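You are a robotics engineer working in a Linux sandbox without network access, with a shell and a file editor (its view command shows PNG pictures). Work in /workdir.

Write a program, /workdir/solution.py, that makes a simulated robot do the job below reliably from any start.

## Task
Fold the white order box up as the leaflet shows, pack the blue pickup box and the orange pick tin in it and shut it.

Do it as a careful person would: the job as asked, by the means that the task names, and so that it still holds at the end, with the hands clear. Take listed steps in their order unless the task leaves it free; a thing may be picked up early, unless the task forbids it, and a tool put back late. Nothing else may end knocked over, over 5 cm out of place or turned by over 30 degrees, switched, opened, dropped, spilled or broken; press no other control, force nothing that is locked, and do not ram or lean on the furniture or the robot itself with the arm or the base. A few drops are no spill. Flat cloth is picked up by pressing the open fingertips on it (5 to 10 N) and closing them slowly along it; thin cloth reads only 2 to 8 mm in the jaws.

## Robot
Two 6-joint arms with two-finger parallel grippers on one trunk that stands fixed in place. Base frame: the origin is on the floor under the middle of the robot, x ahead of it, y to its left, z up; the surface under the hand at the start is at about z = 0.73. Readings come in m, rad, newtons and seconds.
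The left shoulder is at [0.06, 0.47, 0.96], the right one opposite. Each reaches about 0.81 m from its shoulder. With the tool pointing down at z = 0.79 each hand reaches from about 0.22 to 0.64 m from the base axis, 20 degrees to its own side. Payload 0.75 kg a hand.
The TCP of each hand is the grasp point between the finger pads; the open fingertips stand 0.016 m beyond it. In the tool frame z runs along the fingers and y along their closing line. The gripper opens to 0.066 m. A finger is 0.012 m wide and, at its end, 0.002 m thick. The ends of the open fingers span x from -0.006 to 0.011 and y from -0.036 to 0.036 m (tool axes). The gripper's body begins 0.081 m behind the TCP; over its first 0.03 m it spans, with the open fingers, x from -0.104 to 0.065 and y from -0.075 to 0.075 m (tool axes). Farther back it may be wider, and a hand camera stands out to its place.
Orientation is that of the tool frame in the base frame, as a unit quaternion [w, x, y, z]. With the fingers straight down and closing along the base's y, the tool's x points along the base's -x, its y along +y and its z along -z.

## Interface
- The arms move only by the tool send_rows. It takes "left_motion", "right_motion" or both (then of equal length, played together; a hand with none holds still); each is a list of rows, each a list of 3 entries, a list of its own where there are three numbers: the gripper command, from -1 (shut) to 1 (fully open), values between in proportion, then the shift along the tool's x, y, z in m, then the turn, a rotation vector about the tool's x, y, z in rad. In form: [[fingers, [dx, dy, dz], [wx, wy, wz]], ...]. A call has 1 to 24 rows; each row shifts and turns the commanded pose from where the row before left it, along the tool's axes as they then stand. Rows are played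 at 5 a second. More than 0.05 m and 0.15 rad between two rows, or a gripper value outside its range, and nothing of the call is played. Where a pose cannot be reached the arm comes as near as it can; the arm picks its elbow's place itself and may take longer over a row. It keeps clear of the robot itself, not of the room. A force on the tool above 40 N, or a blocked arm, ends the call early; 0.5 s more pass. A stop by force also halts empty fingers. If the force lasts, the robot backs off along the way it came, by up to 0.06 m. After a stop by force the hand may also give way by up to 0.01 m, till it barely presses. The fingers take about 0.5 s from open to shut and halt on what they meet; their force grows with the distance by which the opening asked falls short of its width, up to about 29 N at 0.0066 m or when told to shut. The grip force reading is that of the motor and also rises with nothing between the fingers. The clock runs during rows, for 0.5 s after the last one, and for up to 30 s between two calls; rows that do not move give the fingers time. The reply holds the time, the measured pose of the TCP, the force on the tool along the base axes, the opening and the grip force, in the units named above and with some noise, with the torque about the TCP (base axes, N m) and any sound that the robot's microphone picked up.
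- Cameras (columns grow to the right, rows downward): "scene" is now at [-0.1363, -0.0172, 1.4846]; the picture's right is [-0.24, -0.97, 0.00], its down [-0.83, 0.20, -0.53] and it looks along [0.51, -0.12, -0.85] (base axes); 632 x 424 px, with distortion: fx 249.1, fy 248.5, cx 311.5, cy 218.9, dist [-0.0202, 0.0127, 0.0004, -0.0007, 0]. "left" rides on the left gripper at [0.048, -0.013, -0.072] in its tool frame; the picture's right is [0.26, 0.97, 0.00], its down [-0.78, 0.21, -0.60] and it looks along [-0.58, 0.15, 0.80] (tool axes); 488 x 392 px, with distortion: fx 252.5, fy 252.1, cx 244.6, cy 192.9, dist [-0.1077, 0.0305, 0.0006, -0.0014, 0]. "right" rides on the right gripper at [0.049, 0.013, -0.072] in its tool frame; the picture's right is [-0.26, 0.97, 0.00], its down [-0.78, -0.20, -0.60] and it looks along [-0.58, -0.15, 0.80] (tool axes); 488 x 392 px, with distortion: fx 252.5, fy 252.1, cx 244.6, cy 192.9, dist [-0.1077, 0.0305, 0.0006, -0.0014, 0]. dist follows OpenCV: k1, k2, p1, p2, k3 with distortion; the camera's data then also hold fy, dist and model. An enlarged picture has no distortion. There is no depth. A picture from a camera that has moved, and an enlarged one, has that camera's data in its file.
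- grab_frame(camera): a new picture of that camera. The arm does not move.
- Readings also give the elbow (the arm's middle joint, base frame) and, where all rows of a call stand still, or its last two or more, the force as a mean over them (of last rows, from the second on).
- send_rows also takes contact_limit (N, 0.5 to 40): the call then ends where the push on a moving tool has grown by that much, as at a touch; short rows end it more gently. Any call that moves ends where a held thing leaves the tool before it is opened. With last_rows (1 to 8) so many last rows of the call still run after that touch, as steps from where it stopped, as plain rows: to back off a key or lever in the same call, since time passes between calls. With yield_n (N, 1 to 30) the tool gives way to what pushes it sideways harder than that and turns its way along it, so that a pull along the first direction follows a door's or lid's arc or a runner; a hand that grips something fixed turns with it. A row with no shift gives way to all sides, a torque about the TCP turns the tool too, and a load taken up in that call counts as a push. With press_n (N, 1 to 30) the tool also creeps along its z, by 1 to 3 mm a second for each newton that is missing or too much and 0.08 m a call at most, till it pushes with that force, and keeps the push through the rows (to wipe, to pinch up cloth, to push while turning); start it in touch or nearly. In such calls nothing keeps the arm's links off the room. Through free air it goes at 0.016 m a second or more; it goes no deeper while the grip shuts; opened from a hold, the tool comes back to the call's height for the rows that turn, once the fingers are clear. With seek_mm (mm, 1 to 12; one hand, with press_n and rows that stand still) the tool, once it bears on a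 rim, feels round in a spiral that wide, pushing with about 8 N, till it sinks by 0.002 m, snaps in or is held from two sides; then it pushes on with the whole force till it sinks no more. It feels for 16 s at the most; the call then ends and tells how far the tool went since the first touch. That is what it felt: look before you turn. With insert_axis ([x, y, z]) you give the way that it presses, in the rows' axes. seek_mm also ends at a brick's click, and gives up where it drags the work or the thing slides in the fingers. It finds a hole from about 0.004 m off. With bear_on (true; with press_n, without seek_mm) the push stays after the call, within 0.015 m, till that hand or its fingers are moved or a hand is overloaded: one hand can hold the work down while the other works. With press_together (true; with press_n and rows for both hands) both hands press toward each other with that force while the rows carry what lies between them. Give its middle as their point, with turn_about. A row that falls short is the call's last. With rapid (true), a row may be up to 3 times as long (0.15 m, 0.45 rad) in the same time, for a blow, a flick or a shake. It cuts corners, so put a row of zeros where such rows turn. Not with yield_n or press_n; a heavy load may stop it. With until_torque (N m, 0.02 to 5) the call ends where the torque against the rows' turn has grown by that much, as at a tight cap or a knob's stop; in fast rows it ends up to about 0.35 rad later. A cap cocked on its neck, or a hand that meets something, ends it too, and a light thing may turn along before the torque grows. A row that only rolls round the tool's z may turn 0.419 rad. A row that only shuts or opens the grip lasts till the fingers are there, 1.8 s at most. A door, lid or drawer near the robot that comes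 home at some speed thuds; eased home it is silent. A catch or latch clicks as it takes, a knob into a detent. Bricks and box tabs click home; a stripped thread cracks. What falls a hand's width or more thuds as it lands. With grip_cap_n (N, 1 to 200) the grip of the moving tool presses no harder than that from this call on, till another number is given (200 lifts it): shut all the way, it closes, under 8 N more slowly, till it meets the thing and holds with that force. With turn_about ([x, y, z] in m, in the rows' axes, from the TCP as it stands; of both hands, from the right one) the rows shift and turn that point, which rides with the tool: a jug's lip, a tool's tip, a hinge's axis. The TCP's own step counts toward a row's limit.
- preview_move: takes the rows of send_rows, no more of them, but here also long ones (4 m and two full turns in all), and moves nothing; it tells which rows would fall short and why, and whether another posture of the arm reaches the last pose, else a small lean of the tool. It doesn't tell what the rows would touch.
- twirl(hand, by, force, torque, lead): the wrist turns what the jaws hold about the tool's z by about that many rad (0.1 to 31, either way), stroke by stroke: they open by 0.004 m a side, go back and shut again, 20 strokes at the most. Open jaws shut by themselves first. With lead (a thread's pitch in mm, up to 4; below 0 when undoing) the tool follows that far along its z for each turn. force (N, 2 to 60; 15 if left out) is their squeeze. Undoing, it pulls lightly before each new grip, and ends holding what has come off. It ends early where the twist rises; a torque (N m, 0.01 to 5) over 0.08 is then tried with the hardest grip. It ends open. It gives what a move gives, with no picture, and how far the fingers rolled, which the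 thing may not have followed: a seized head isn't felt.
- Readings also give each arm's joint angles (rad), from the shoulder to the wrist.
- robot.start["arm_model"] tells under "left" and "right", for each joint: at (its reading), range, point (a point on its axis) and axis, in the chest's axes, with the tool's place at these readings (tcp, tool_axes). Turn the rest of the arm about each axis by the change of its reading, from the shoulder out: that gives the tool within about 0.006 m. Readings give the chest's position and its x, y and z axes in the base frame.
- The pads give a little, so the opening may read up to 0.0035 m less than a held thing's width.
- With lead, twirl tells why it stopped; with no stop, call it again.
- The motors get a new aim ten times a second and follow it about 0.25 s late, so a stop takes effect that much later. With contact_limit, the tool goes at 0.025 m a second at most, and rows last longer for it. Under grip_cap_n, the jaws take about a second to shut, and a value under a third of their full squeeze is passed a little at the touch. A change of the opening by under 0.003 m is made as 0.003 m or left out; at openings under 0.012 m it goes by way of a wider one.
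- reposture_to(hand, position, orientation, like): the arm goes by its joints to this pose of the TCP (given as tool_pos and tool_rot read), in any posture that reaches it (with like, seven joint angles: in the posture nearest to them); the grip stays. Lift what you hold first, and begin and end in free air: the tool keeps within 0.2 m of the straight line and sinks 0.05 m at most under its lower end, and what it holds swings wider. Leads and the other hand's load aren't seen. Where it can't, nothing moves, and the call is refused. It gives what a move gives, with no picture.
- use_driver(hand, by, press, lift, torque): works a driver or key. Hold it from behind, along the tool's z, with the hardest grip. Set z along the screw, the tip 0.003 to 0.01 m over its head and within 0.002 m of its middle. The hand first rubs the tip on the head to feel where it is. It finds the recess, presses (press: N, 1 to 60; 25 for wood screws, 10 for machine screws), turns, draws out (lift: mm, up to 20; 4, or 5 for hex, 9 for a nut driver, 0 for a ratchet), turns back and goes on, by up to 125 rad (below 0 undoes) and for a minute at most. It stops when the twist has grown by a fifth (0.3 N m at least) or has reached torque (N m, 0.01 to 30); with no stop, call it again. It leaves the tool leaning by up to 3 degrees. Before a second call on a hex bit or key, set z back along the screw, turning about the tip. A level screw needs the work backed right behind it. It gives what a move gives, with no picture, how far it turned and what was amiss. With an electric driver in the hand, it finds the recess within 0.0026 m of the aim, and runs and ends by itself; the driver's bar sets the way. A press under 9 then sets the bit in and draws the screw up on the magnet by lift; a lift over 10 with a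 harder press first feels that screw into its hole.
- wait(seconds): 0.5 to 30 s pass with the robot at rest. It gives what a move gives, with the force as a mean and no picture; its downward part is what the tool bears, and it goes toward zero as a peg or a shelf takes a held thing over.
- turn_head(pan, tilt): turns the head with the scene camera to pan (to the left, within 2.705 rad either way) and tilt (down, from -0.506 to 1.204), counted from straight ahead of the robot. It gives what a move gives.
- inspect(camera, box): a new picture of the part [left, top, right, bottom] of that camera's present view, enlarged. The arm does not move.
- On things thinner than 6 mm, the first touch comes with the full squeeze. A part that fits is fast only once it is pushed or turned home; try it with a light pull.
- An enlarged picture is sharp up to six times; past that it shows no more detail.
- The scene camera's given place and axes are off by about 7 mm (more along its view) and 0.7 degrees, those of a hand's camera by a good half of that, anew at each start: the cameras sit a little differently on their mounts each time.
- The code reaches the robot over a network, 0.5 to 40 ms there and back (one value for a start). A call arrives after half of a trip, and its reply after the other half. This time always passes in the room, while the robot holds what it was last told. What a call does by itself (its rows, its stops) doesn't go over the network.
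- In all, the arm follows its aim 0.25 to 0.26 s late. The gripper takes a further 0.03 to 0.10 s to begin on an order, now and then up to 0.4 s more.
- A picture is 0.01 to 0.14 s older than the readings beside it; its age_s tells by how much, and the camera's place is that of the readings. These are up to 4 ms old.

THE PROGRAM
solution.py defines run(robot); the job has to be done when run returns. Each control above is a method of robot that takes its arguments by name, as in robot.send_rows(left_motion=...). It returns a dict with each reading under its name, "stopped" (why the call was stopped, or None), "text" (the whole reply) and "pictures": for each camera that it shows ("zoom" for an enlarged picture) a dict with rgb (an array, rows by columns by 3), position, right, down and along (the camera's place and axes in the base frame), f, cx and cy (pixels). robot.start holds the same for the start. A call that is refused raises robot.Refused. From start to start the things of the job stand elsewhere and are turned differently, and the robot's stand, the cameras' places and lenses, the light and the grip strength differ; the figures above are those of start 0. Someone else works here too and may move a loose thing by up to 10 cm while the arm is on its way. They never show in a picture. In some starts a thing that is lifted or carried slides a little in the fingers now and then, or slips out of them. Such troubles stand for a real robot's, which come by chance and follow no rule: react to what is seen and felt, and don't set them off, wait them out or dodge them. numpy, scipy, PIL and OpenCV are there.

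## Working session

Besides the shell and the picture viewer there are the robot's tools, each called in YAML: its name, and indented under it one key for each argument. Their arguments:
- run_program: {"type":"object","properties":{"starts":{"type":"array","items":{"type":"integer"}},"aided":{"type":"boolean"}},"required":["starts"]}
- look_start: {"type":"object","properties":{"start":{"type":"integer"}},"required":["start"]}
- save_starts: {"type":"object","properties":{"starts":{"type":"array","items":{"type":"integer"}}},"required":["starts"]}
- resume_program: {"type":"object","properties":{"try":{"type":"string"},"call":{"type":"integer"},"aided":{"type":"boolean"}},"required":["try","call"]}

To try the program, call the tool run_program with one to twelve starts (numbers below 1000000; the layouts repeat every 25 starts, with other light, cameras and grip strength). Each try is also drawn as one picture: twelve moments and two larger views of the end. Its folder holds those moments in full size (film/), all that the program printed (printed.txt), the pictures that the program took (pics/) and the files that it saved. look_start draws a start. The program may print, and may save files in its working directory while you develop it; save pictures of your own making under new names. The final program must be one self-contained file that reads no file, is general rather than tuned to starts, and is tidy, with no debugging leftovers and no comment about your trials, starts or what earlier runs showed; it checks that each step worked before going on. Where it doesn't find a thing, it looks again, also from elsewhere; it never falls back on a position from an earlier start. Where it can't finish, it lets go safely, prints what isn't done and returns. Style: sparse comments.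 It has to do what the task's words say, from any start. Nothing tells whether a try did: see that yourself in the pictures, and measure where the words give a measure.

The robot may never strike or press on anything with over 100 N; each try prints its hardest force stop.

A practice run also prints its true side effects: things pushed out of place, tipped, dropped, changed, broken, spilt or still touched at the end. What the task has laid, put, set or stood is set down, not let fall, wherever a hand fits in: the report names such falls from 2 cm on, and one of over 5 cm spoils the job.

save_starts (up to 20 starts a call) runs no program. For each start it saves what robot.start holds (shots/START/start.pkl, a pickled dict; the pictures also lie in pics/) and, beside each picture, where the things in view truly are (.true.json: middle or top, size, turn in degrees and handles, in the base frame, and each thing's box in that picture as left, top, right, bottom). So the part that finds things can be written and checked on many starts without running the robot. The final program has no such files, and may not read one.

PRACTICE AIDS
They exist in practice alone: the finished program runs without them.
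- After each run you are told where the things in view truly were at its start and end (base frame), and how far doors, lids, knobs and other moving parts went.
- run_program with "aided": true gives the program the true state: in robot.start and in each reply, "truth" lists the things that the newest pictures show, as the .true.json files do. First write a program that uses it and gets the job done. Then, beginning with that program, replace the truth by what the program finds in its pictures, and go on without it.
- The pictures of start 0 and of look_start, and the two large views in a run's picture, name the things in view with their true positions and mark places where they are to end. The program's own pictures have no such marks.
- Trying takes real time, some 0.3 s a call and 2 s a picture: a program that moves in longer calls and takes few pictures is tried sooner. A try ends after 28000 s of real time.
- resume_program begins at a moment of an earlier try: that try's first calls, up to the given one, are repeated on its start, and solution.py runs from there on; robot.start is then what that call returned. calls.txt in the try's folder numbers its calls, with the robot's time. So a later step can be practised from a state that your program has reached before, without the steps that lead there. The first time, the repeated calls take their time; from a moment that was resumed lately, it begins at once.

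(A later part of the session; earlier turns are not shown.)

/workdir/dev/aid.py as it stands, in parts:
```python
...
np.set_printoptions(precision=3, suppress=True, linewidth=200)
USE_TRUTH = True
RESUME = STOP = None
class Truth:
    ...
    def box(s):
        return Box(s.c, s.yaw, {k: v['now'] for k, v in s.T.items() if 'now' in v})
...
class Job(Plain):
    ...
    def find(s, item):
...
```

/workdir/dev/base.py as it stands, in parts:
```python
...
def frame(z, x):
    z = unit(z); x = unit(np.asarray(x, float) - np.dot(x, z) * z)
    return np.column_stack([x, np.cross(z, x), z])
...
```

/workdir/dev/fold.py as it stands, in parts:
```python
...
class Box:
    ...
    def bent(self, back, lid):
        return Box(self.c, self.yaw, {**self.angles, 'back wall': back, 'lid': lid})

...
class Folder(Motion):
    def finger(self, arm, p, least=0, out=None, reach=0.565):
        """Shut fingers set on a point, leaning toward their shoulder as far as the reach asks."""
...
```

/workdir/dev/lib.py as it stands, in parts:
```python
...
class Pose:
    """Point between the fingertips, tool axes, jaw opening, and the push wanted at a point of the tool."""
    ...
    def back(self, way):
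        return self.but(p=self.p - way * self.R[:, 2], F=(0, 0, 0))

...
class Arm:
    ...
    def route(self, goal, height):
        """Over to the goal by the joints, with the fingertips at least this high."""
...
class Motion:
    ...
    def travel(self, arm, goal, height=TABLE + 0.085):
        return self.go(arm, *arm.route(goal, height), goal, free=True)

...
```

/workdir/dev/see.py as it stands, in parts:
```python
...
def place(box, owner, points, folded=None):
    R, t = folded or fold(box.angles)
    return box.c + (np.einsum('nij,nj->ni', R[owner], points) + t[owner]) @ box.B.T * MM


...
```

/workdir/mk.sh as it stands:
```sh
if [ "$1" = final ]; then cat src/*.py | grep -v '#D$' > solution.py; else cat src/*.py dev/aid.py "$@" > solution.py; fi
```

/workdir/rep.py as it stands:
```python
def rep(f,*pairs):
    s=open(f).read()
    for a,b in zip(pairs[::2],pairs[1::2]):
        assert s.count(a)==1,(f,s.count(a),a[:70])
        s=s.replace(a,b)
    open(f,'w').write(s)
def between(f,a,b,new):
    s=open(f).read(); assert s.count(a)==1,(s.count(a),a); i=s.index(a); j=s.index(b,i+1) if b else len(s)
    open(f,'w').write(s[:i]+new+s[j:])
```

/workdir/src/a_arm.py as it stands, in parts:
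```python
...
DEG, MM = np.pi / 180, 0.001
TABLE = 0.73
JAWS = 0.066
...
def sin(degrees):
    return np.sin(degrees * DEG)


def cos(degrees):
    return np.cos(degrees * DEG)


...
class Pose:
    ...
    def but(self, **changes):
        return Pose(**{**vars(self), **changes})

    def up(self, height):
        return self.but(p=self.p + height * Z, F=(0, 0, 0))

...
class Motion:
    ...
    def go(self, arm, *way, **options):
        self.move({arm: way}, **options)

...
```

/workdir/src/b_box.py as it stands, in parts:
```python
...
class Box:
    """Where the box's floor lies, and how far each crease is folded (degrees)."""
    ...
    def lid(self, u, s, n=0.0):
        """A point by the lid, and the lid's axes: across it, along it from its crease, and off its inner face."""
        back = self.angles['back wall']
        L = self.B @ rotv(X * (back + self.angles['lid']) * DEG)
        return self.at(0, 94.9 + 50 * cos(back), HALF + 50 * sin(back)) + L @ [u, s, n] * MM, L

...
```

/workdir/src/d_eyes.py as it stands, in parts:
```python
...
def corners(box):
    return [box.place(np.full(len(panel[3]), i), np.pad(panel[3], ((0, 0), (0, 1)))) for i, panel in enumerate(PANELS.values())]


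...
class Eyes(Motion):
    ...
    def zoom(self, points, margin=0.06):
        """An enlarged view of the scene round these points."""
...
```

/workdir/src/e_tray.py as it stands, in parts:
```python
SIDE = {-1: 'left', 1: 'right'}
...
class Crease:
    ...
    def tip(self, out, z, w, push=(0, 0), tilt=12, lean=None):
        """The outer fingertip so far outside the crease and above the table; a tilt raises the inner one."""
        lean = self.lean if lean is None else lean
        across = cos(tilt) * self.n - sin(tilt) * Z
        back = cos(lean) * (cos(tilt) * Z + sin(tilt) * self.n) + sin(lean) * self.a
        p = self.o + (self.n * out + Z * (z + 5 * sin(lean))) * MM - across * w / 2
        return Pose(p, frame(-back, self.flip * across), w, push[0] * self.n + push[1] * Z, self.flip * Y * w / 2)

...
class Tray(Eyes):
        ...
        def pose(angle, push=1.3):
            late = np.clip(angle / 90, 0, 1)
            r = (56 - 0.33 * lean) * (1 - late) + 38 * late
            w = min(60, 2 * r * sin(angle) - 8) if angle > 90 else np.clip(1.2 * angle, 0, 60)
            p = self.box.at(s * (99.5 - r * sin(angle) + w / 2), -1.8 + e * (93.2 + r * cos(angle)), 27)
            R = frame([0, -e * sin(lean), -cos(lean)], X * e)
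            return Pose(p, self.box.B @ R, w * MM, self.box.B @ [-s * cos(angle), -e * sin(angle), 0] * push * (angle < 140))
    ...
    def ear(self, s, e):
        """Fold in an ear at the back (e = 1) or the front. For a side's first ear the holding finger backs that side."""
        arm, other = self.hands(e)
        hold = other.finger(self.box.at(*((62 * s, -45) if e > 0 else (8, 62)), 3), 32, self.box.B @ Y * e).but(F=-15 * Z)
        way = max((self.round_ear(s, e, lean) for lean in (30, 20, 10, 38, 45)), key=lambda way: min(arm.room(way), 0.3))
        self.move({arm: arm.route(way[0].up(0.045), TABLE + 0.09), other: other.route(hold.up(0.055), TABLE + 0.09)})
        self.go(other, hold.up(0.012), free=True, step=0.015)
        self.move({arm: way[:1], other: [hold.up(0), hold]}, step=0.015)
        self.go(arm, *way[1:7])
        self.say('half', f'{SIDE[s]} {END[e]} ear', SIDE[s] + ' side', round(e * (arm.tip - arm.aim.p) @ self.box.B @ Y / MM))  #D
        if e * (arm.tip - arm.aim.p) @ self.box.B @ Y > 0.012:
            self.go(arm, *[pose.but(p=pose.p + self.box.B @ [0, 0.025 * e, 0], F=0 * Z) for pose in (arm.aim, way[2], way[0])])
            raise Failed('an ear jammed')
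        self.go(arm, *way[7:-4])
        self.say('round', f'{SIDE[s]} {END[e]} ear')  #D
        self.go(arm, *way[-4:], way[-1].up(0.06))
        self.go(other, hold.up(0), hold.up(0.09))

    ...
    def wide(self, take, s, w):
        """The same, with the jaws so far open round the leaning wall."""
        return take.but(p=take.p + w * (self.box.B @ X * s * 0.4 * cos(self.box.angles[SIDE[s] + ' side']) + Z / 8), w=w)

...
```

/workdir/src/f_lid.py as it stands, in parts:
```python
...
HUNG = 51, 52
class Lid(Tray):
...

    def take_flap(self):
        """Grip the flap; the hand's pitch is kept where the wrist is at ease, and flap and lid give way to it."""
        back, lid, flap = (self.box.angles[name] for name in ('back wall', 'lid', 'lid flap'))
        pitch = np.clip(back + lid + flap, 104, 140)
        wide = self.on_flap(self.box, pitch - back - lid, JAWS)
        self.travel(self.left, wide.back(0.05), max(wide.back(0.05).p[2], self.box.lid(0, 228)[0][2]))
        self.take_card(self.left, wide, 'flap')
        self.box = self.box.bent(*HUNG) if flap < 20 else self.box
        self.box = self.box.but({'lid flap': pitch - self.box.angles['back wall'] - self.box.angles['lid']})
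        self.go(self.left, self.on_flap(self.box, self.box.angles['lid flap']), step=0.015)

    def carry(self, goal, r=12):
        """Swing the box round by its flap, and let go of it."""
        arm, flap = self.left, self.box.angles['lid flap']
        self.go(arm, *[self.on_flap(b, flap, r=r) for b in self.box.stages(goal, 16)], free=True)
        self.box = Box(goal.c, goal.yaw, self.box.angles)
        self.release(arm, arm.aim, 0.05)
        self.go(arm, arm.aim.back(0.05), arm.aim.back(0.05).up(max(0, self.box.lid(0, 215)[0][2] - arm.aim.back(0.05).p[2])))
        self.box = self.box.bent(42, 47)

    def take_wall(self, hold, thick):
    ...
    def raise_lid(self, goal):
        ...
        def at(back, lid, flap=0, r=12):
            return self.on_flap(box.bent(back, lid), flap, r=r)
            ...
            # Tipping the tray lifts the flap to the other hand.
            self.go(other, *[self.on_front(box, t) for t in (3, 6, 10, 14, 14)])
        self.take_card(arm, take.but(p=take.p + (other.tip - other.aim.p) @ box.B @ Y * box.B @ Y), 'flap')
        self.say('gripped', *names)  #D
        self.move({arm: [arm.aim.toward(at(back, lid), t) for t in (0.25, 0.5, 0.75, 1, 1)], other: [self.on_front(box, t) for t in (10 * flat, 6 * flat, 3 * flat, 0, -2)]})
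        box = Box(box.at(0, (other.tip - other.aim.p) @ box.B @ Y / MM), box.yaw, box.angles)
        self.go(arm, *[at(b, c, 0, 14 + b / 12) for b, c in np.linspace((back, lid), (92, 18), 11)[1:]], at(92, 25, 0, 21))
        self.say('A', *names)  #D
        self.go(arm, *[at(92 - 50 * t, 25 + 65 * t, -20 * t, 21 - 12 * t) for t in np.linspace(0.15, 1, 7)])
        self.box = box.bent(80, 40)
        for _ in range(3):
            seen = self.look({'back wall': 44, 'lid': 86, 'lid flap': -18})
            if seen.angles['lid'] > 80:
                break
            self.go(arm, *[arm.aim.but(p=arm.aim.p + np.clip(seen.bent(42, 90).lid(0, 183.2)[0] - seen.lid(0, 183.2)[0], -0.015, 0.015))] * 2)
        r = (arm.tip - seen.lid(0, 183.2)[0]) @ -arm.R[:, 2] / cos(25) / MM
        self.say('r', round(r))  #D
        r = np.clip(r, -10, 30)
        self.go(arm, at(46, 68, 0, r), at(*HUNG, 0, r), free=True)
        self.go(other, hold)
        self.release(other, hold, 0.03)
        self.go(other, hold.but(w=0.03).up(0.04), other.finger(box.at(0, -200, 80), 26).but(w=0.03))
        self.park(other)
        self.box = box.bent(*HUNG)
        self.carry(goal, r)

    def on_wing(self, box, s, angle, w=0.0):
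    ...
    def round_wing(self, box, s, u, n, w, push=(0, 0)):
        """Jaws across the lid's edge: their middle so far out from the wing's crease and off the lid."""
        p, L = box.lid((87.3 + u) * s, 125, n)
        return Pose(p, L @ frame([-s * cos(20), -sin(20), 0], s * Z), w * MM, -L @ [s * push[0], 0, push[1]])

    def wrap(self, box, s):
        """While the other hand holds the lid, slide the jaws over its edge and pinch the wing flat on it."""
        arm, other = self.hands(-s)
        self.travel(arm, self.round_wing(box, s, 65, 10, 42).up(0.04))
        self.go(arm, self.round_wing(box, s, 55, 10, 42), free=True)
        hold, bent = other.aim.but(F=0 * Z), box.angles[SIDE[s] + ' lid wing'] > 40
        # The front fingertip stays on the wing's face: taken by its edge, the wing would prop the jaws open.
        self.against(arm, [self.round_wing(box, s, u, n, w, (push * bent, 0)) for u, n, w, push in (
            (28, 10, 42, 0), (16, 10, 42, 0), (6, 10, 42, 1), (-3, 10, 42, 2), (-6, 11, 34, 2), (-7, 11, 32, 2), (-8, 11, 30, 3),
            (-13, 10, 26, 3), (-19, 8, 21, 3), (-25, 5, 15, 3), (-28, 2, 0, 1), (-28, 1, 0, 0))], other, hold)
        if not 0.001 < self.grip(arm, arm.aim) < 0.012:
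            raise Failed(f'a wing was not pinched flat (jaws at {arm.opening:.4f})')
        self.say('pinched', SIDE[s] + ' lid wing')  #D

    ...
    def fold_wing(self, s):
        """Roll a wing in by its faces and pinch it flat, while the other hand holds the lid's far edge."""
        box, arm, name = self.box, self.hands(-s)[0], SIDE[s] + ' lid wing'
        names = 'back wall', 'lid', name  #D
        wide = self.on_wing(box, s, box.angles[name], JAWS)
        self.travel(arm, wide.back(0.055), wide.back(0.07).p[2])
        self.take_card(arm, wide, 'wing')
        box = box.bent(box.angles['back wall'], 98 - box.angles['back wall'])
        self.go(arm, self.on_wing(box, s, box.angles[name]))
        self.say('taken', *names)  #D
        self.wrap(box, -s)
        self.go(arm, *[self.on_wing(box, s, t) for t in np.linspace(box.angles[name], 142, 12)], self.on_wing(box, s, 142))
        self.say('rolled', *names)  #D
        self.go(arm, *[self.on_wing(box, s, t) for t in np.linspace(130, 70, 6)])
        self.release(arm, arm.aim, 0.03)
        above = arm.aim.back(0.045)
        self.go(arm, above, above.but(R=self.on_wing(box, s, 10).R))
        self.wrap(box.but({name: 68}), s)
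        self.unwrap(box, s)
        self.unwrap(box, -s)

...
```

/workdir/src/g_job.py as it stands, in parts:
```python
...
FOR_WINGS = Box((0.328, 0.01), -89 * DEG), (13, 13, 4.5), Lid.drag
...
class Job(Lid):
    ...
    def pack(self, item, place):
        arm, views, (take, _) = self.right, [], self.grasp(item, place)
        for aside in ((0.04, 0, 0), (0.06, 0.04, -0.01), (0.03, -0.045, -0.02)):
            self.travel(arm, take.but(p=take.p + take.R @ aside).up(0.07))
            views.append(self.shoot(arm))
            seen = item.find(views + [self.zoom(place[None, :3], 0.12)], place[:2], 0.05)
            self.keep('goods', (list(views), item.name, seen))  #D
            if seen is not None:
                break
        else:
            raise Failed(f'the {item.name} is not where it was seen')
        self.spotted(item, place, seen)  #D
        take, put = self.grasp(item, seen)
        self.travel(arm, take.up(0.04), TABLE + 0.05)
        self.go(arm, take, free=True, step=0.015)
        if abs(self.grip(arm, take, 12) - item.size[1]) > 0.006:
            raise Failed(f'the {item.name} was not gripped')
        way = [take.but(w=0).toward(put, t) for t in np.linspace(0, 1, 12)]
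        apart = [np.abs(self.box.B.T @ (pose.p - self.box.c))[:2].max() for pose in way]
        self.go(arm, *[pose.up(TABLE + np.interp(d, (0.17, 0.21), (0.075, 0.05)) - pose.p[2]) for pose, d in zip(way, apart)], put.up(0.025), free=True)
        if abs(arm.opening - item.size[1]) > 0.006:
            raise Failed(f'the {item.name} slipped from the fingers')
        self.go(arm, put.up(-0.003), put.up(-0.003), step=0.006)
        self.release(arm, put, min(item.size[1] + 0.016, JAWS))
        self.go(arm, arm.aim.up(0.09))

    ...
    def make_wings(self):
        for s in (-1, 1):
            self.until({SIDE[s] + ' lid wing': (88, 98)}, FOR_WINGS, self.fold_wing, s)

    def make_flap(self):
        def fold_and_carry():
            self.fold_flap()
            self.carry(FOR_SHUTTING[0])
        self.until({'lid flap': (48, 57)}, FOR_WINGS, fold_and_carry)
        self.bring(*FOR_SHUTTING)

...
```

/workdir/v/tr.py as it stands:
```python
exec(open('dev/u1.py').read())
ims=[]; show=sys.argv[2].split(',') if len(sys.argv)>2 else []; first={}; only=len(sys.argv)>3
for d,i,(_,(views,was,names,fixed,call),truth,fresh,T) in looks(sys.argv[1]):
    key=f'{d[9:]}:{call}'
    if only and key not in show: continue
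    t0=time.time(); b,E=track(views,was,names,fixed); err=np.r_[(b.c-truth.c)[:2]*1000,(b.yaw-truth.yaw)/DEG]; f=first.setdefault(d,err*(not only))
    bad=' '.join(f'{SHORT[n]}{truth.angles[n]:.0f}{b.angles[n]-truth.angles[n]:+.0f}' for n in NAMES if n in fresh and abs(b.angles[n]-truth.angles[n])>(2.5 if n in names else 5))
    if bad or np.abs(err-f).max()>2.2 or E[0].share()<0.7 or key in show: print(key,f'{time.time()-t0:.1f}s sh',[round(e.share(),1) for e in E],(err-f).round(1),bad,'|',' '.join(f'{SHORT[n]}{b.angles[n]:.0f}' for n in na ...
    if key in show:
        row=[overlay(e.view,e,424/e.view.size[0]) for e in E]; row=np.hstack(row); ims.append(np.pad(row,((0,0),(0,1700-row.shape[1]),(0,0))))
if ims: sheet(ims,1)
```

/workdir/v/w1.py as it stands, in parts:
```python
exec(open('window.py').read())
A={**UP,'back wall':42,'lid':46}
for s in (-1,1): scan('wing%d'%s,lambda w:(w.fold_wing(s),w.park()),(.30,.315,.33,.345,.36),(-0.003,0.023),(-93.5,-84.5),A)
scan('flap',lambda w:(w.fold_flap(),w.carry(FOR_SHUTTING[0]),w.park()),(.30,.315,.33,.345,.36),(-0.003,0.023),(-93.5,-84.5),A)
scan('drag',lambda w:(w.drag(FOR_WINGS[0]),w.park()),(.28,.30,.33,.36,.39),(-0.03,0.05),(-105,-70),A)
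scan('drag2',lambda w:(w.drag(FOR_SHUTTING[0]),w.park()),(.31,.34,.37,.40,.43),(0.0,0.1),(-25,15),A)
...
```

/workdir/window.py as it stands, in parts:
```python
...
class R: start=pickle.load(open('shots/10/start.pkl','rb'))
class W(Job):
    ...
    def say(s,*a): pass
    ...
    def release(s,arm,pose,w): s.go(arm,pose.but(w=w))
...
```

```bash
cd /workdir && cat > v/p.py <<'E'
from rep import *
rep('src/e_tray.py',
"""        hold = other.finger(self.box.at(*((62 * s, -45) if e > 0 else (8, 62)), 3), 32, self.box.B @ Y * e).but(F=-15 * Z)
""","""        u, v, lean = (62 * s, -64, 41) if e > 0 else (8, 62, 32)
        hold = other.finger(self.box.at(u, v, 3), lean, self.box.B @ Y * e).but(F=-15 * Z)
""",
"""other: other.route(hold.up(0.055), TABLE + 0.09)})
        self.go(other, hold.up(0.012), free=True, step=0.015)
""","""other: other.route(hold.up(0.055), TABLE + 0.09)}, free=True)
        self.go(other, hold.up(0.012), free=True, step=0.015)
""")
f='src/f_lid.py'
rep(f,
"""        self.travel(self.left, wide.back(0.05), max(wide.back(0.05).p[2], self.box.lid(0, 228)[0][2]))
""","""        self.travel(self.left, wide.back(0.05), self.above(wide))
""",
"""    def take_flap(self):
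""","""    def above(self, pose):
        \"\"\"The height at which open jaws pass over the box.\"\"\"
        return np.vstack(corners(self.box))[:, 2].max() + 0.015 + JAWS / 2 * abs(pose.R[2, 1])

    def take_flap(self):
""",
"""        self.box = Box(goal.c, goal.yaw, self.box.angles)
        self.release(arm, arm.aim, 0.05)
        self.go(arm, arm.aim.back(0.05), arm.aim.back(0.05).up(max(0, self.box.lid(0, 215)[0][2] - arm.aim.back(0.05).p[2])))
        self.box = self.box.bent(42, 47)
""","""        self.box = Box(goal.c, goal.yaw, self.box.angles).bent(42, 47)
        self.release(arm, arm.aim, 0.05)
        clear = arm.aim.back(0.05)
        self.go(arm, clear, clear.up(max(0, self.above(clear) - clear.p[2])))
""",
"""        return Pose(p, L @ frame([-s * cos(20), -sin(20), 0], s * Z), w * MM, -L @ [s * push[0], 0, push[1]])
""","""        wedge = sin(5) * (box.angles[SIDE[s] + ' lid wing'] > 40)
        return Pose(p, L @ frame([-s * cos(20), -sin(20), wedge], s * Z), w * MM, -L @ [s * push[0], 0, push[1]])
""",
"""        self.travel(arm, self.round_wing(box, s, 65, 10, 42).up(0.04))
        self.go(arm, self.round_wing(box, s, 55, 10, 42), free=True)
""","""        self.travel(arm, self.round_wing(box, s, 65, 6, 34).up(0.04))
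        self.go(arm, self.round_wing(box, s, 55, 6, 34), free=True)
""",
"""            (28, 10, 42, 0), (16, 10, 42, 0), (6, 10, 42, 1), (-3, 10, 42, 2), (-6, 11, 34, 2), (-7, 11, 32, 2), (-8, 11, 30, 3),
            (-13, 10, 26, 3), (-19, 8, 21, 3), (-25, 5, 15, 3), (-28, 2, 0, 1), (-28, 1, 0, 0))], other, hold)
""","""            (28, 6, 34, 0), (16, 6, 34, 0), (6, 6, 34, 1), (-3, 6, 34, 2), (-6, 6, 34, 2), (-8, 7, 30, 3),
            (-13, 7, 24, 3), (-19, 6, 19, 3), (-25, 4, 14, 3), (-28, 2, 0, 1), (-28, 1, 0, 0))], other, hold)
""",
"""        self.wrap(box.but({name: 68}), s)
""","""        box = box.but({name: 68})
        self.wrap(box, s)
""")
between(f,"        self.go(arm, *[at(92 - 50 * t","        self.go(other, hold)\n",
"""        down = -box.bent(42, 90).lid(0, 0)[1] @ Y
        self.go(arm, *[at(92 - 50 * t, 25 + 65 * t, -20 * t, 21 - 16 * t).but(F=7 * t * down) for t in np.linspace(0.15, 1, 7)])
        for push in (9, 12, 15):
            if arm.tip[2] > arm.aim.p[2] + 0.003:
                self.go(arm, *[arm.aim.but(F=push * down)] * 2)
        self.say('B', *names, round((arm.tip - arm.aim.p)[2] / MM), round(np.linalg.norm(arm.aim.F)))  #D
        self.go(arm, at(46, 68, 0, 5), at(*HUNG, 0, 5), free=True)
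""")
rep(f,"        self.carry(goal, r)\n","        self.carry(goal, 5)\n")
rep('src/g_job.py',"(88, 98)}, FOR_WINGS","(85, 98)}, FOR_WINGS","{'lid flap': (48, 57)}","{'lid flap': (42, 57)}",
"""            seen = item.find(views + [self.zoom(place[None, :3], 0.12)], place[:2], 0.05)
""","""            seen = item.find(views + [self.zoom(place[None, :3], 0.12)], place[:2], 0.05) if len(views) > 1 else None
""")
E
PYTHONPATH=. python v/p.py && python v/w1.py
```

```text
wing-1 (0.3, 0.315, 0.33, 0.345, 0.36)
 -93 -0.00  4.4Lr :1211 3.7Lr :1211 3.0Lr :1211 2.2Lr :1211 1.4Lr :1211
 -93 0.02  5.7Ls :1211 5.9Ls :1211 5.2Lr :1211 4.4Lr :1211 3.5Lr :1211
 -84 -0.00  4.6Lr :1211 3.9Lr :1211 3.2Lr :1211 2.4Lr :1211 1.6Lr :1211
 -84 0.02  5.6Ls :1211 5.8Ls :1211 5.3Lr :1211 4.5Lr :1211 3.7Lr :1211
wing1 (0.3, 0.315, 0.33, 0.345, 0.36)
 -93 -0.00  5.1Rr :1211 4.4Rr :1211 3.6Rr :1211 2.9Rr :1211 2.1Rr :1211
 -93 0.02  2.8Rr :1211 2.2Rr :1211 1.4Rr :1211 0.7Rr :1211-0.1Rr :1211
 -84 -0.00  4.9Rr :1211 4.2Rr :1211 3.5Rr :1211 2.7Rr :1211 1.9Rr :1211
 -84 0.02  2.7Rr :1211 2.0Rr :1211 1.3Rr :1211 0.5Rr :1211-0.2Rr :1211
flap (0.3, 0.315, 0.33, 0.345, 0.36)
 -93 -0.00  0.1Lp :1229 1.4Lp :1229 2.3Lp :1229 2.4Lr :1083 1.4Lr :1083
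 -93 0.02  0.1Lp :1229 1.4Lp :1229 2.3Lp :1229 3.4Lp :1229 3.1Lr :1099
 -84 -0.00  0.1Lp :1229 0.4Lp :1229 1.8Lp :1229 2.5Lp :1229 3.3Lr :1083
 -84 0.02  0.1Lp :1229 0.4Lp :1229 1.8Lp :1229 2.5Lp :1229 3.8Lp :1229
drag (0.28, 0.3, 0.33, 0.36, 0.39)
 -105 -0.03  1.3Rp :1117 3.3Rp :1117 3.7Rp :1131 3.7Rp :1117 3.7Rp :1131
 -105 0.05  1.3Rp :1117 3.3Rp :1117 3.7Rp :1131 3.7Rp :1117 3.7Rp :1131
 -70 -0.03  3.7Rp :1131 3.7Rp :1131 3.7Rp :1131 3.7Rp :1131 3.7Rp :1131
 -70 0.05  3.7Rp :1131 3.7Rp :1131 3.7Rp :1131 3.7Rp :1131 3.3Rr :1116
drag2 (0.31, 0.34, 0.37, 0.4, 0.43)
 -25 0.00 -0.5Rp :1117 1.4Rp :1117 4.2Rp :1117 7.2Rp :1131 7.6Rp :1133
 -25 0.10 -0.5Rp :1117 1.4Rp :1117 4.2Rp :1117 2.9Rr :1116 1.9Rr :1116
  15 0.00  4.6Rp :1117 7.6Rp :1117 7.6Rp :1133 7.6Rp :1133 7.5Rr :1116
  15 0.10  4.6Rp :1117 5.1Rr :1116 2.1Rp :1133 2.1Rp :1133 2.1Rp :1133
drag3 (0.36, 0.38, 0.4, 0.42, 0.44)
 -15 0.06  2.7Rr :289  2.7Rr :289  3.3Rp :1117 5.2Rp :1131 5.2Rp :1133
 -15 0.13  2.4Rr :1116 1.3Rp :1117 2.3Rr :1116 1.6Rr :1116 0.9Rr :1116
   8 0.06  3.0Rp :1117 5.0Rp :1116 5.2Rp :1133 5.2Rp :1133 5.2Rp :1133
   8 0.13  3.0Rp :1117 5.0Rp :1116 5.2Rp :1133 5.1Rr :1116 4.2Rr :1116
```

```bash
cd /workdir && cat dev/u1.py; time python v/tr.py 083 2>&1 | cut -c1-200
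```

```text
import sys,pickle,json,glob,time
for f in sorted(glob.glob('src/[a-d]*.py')): exec(open(f).read())
np.set_printoptions(precision=2, suppress=True, linewidth=200)
def load(p):
    j=json.load(open(p.replace('.png','.json'))); j['rgb']=cv2.imread(p)[...,::-1]; return j
def overlay(view,e,k=2):
    im=cv2.resize(view.rgb[...,::-1],None,fx=k,fy=k,interpolation=cv2.INTER_CUBIC)
    for xy,w,o,fr in zip(e.xy,e.weight,e.off,e.free):
        cv2.circle(im,tuple(np.int32((xy*k+(k-1)/2)*4)),5,((0,255,0) if fr else (255,255,0)) if w>0.2 and abs(o)<1.2 else (0,0,255),-1,shift=2)
    return im
SHORT = {n: ''.join(w[0] for w in n.split()).upper() for n in NAMES}
def unplain(x):
    if isinstance(x,dict) and x.get('kind')=='view':
        v=View(dict(f=x['K'][0,0],fy=x['K'][1,1],cx=x['K'][0,2],cy=x['K'][1,2],position=x['p'],right=x['R'][:,0],down=x['R'][:,1],along=x['R'][:,2],rgb=cv2.imdecode(x['rgb'],1)[...,::-1])); v.hidden=cv2.imdecode(x['hidden'],0); return v
    if isinstance(x,dict) and x.get('kind')=='box': return Box(x['c'],x['yaw'],x['angles'])
    return type(x)(map(unplain,x)) if isinstance(x,(list,tuple)) else x
def looks(run,tag='look'):
    for d in sorted(glob.glob(f'runs/{run}*')):
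        L=pickle.load(open(d+'/log.pkl','rb')); cal=[i for i,e in enumerate(L) if e[0]=='cal']
        for i,e in enumerate(L):
            if e[0]==tag and (not cal or i>cal[0]): yield d[5:],i,unplain(e)
def overlay(view,e,k=1.5):
    im=cv2.resize(view.rgb[...,::-1],None,fx=k,fy=k,interpolation=cv2.INTER_CUBIC)
    for xy,s,fr,b in zip(e.xy,e.support(),e.free,e.band):
        cv2.circle(im,tuple(np.int32((xy*k+(k-1)/2)*4)),4,((0,255,0) if fr else (255,0,255) if b else (255,255,0)) if s>0 else (0,0,255),-1,shift=2)
    return im
def sheet(ims,n=2):
    while len(ims)%n: ims.append(ims[0]*0)
    cv2.imwrite('v/m.png',np.vstack([np.hstack(ims[i:i+n]) for i in range(0,len(ims),n)]))
15:335 1.1s sh [0.9, 0.9, 0.9] [-0.3 -0.2  0. ] LFE86+3 | LFE88
15:443 1.1s sh [0.9] [-1.  -5.9  0.4] BW60-14 L70+14 | BW46 L84 LF-18
15:446 1.1s sh [1.0] [-0.3 -0.3  0.4] L90+4 | BW38 L94 LF-20
15:469 3.0s sh [0.7, 0.7, 0.7] [-1.4  1.7 -0.1] LF-5+9 | BW41 L45
15:490 2.8s sh [0.7, 0.7, 0.6] [-1.3  1.7  0.2]  | BW41 L46
15:537 4.1s sh [0.7, 0.6, 0.5] [-0.4  1.3  0.2] LF-6+6 | BW43 L46 LLW95
15:584 6.0s sh [0.7, 0.6, 0.6] [-0.4  1.5 -0.4] LF-8+8 | BW43 L47 RLW88
15:617 3.6s sh [0.6, 0.6, 0.6] [-0.4  1.8 -0.1]  | BW41 L49 RLW88
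15:689 6.2s sh [0.7, 0.6, 0.6] [-0.5  1.8  0.2] LF-0+7 | BW40 L45 RLW82
15:710 5.0s sh [0.7, 0.6, 0.6] [-0.6  1.9  0.2] LF-0+5 | BW40 L46
15:761 6.9s sh [0.7, 0.5, 0.6] [-0.3  1.9  0.2] L47-3 LF-6+11 | BW42 L44 RLW83
33:365 1.1s sh [0.9, 0.9, 0.9] [ 0.4 -0.6  0.1] LFE86+3 | LFE89
33:473 0.9s sh [0.9] [ 0.3 -8.   0.1] BW64-15 L64+15 | BW49 L79 LF-16
33:476 0.9s sh [1.0] [ 0.8 -1.4  0.4] BW45-4 L86+4 | BW42 L90 LF-20
33:499 4.1s sh [0.6, 0.7, 0.7] [1.7 0.7 0.1] LF-6+6 RLW1+7 | BW40 L41
33:520 1.9s sh [0.7, 0.7, 0.7] [ 2.   0.3 -0. ]  | BW40 L41
33:567 2.4s sh [0.6, 0.6, 0.6] [ 2.   0.  -0.2] BW42+3 L43-3 | BW44 L40 LLW95
33:618 5.7s sh [0.7, 0.7, 0.8] [ 2.3  0.3 -0.3] RLW69+3 | BW41 L44 RLW72
33:641 2.1s sh [0.7, 0.6, 0.7] [ 2.4  0.3 -0.3]  | BW40 L43
33:692 2.9s sh [0.6, 0.6, 0.7] [ 2.8  1.4 -0.3] LF-9+9 | BW42 L42 RLW73
33:713 2.2s sh [0.7, 0.5, 0.6] [ 2.3  0.7 -0.1]  | BW42 L42
33:764 8.4s sh [0.7, 0.6, 0.6] [ 2.4  1.1 -0.4]  | BW40 L45 RLW76
33:785 2.8s sh [0.6, 0.6, 0.7] [ 2.5  0.3 -0.1]  | BW41 L43
33:832 3.3s sh [0.6, 0.5, 0.6] [ 2.6  0.1 -0.3] BW42+4 L44-5 RLW96+3 | BW46 L39 RLW99
33:853 2.8s sh [0.6, 0.5, 0.6] [ 2.9  0.4 -0.3] L43-3 | BW44 L40
33:900 6.5s sh [0.7, 0.7, 0.7] [ 1.7 -0.7 -0.3] RLW96-5 | BW32 L35 LF48
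33:1006 3.3s sh [0.7, 0.7, 0.6] [ 2.3 -0.1  0.1]  | BW86 L96 LF83
9:346 1.1s sh [0.9, 0.9, 0.8] [0.1 0.1 0.2] RFE88+3 | RFE91
9:367 1.1s sh [0.9, 0.9, 0.9] [0.  0.1 0.2] LFE86+3 | LFE88
9:475 1.0s sh [0.9] [-0.6 -3.7  0. ] BW55-7 L74+7 | BW48 L80 LF-15
9:478 1.7s sh [1.0] [-0.1 -0.4  0.1] L94+3 | BW36 L97 LF-20
9:501 5.2s sh [0.7, 0.5, 0.6] [0.3 1.7 0.2] RLW1+10 | BW42 L50
9:522 5.5s sh [0.7, 0.5, 0.6] [ 0.7  1.6 -0.4] RLW1+16 | BW42 L49
9:569 3.5s sh [0.7, 0.4, 0.5] [ 0.9  1.5 -0. ]  | BW42 L53 LLW93
9:620 5.5s sh [0.6, 0.4, 0.5] [ 0.5  1.6 -0.1] LF-1+7 | BW40 L50 RLW68
9:688 3.6s sh [0.6, 0.4, 0.5] [ 0.6  1.6 -0.2] L52+3 LLW98-7 | BW42 L54 RLW97
9:709 6.5s sh [0.6, 0.4, 0.5] [0.8 1.4 0.1] LLW98-7 | BW42 L53
9:781 2.2s sh [0.8, 0.6, 0.6] [ 0.2  1.5 -0.3] LF58-8 | BW29 L44
real	3m35.838s
user	3m35.622s
sys	0m0.415s
```

```bash
cd /workdir && sed -i 's/^USE_TRUTH = True/USE_TRUTH = False/' dev/aid.py && sh mk.sh && python mock.py 10 | cut -c1-200 | grep -E "UNRE|TOO|Err|FAIL|line|Not done|start"; rm -f log.pkl state.pkl; tail -3 runs/083_start33/calls.txt; ls runs/083_start33/pics | wc -l; cut -d' ' -f2- runs/083_start33/calls.txt | awk '{print $1}' | sort | uniq -c | sort -rn | head -3; head -5 runs/083_start33/calls.txt
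```

```text
UNR == start 10
1004 1066.9 s grab_frame
1005 1066.9 s grab_frame
1006 1067.0 s inspect
390
      4 803.7
      4 541.3
      4 390.4
1 0.1 s preview_move
2 5.5 s send_rows
3 5.5 s preview_move
4 6.6 s send_rows
5 6.6 s inspect
```

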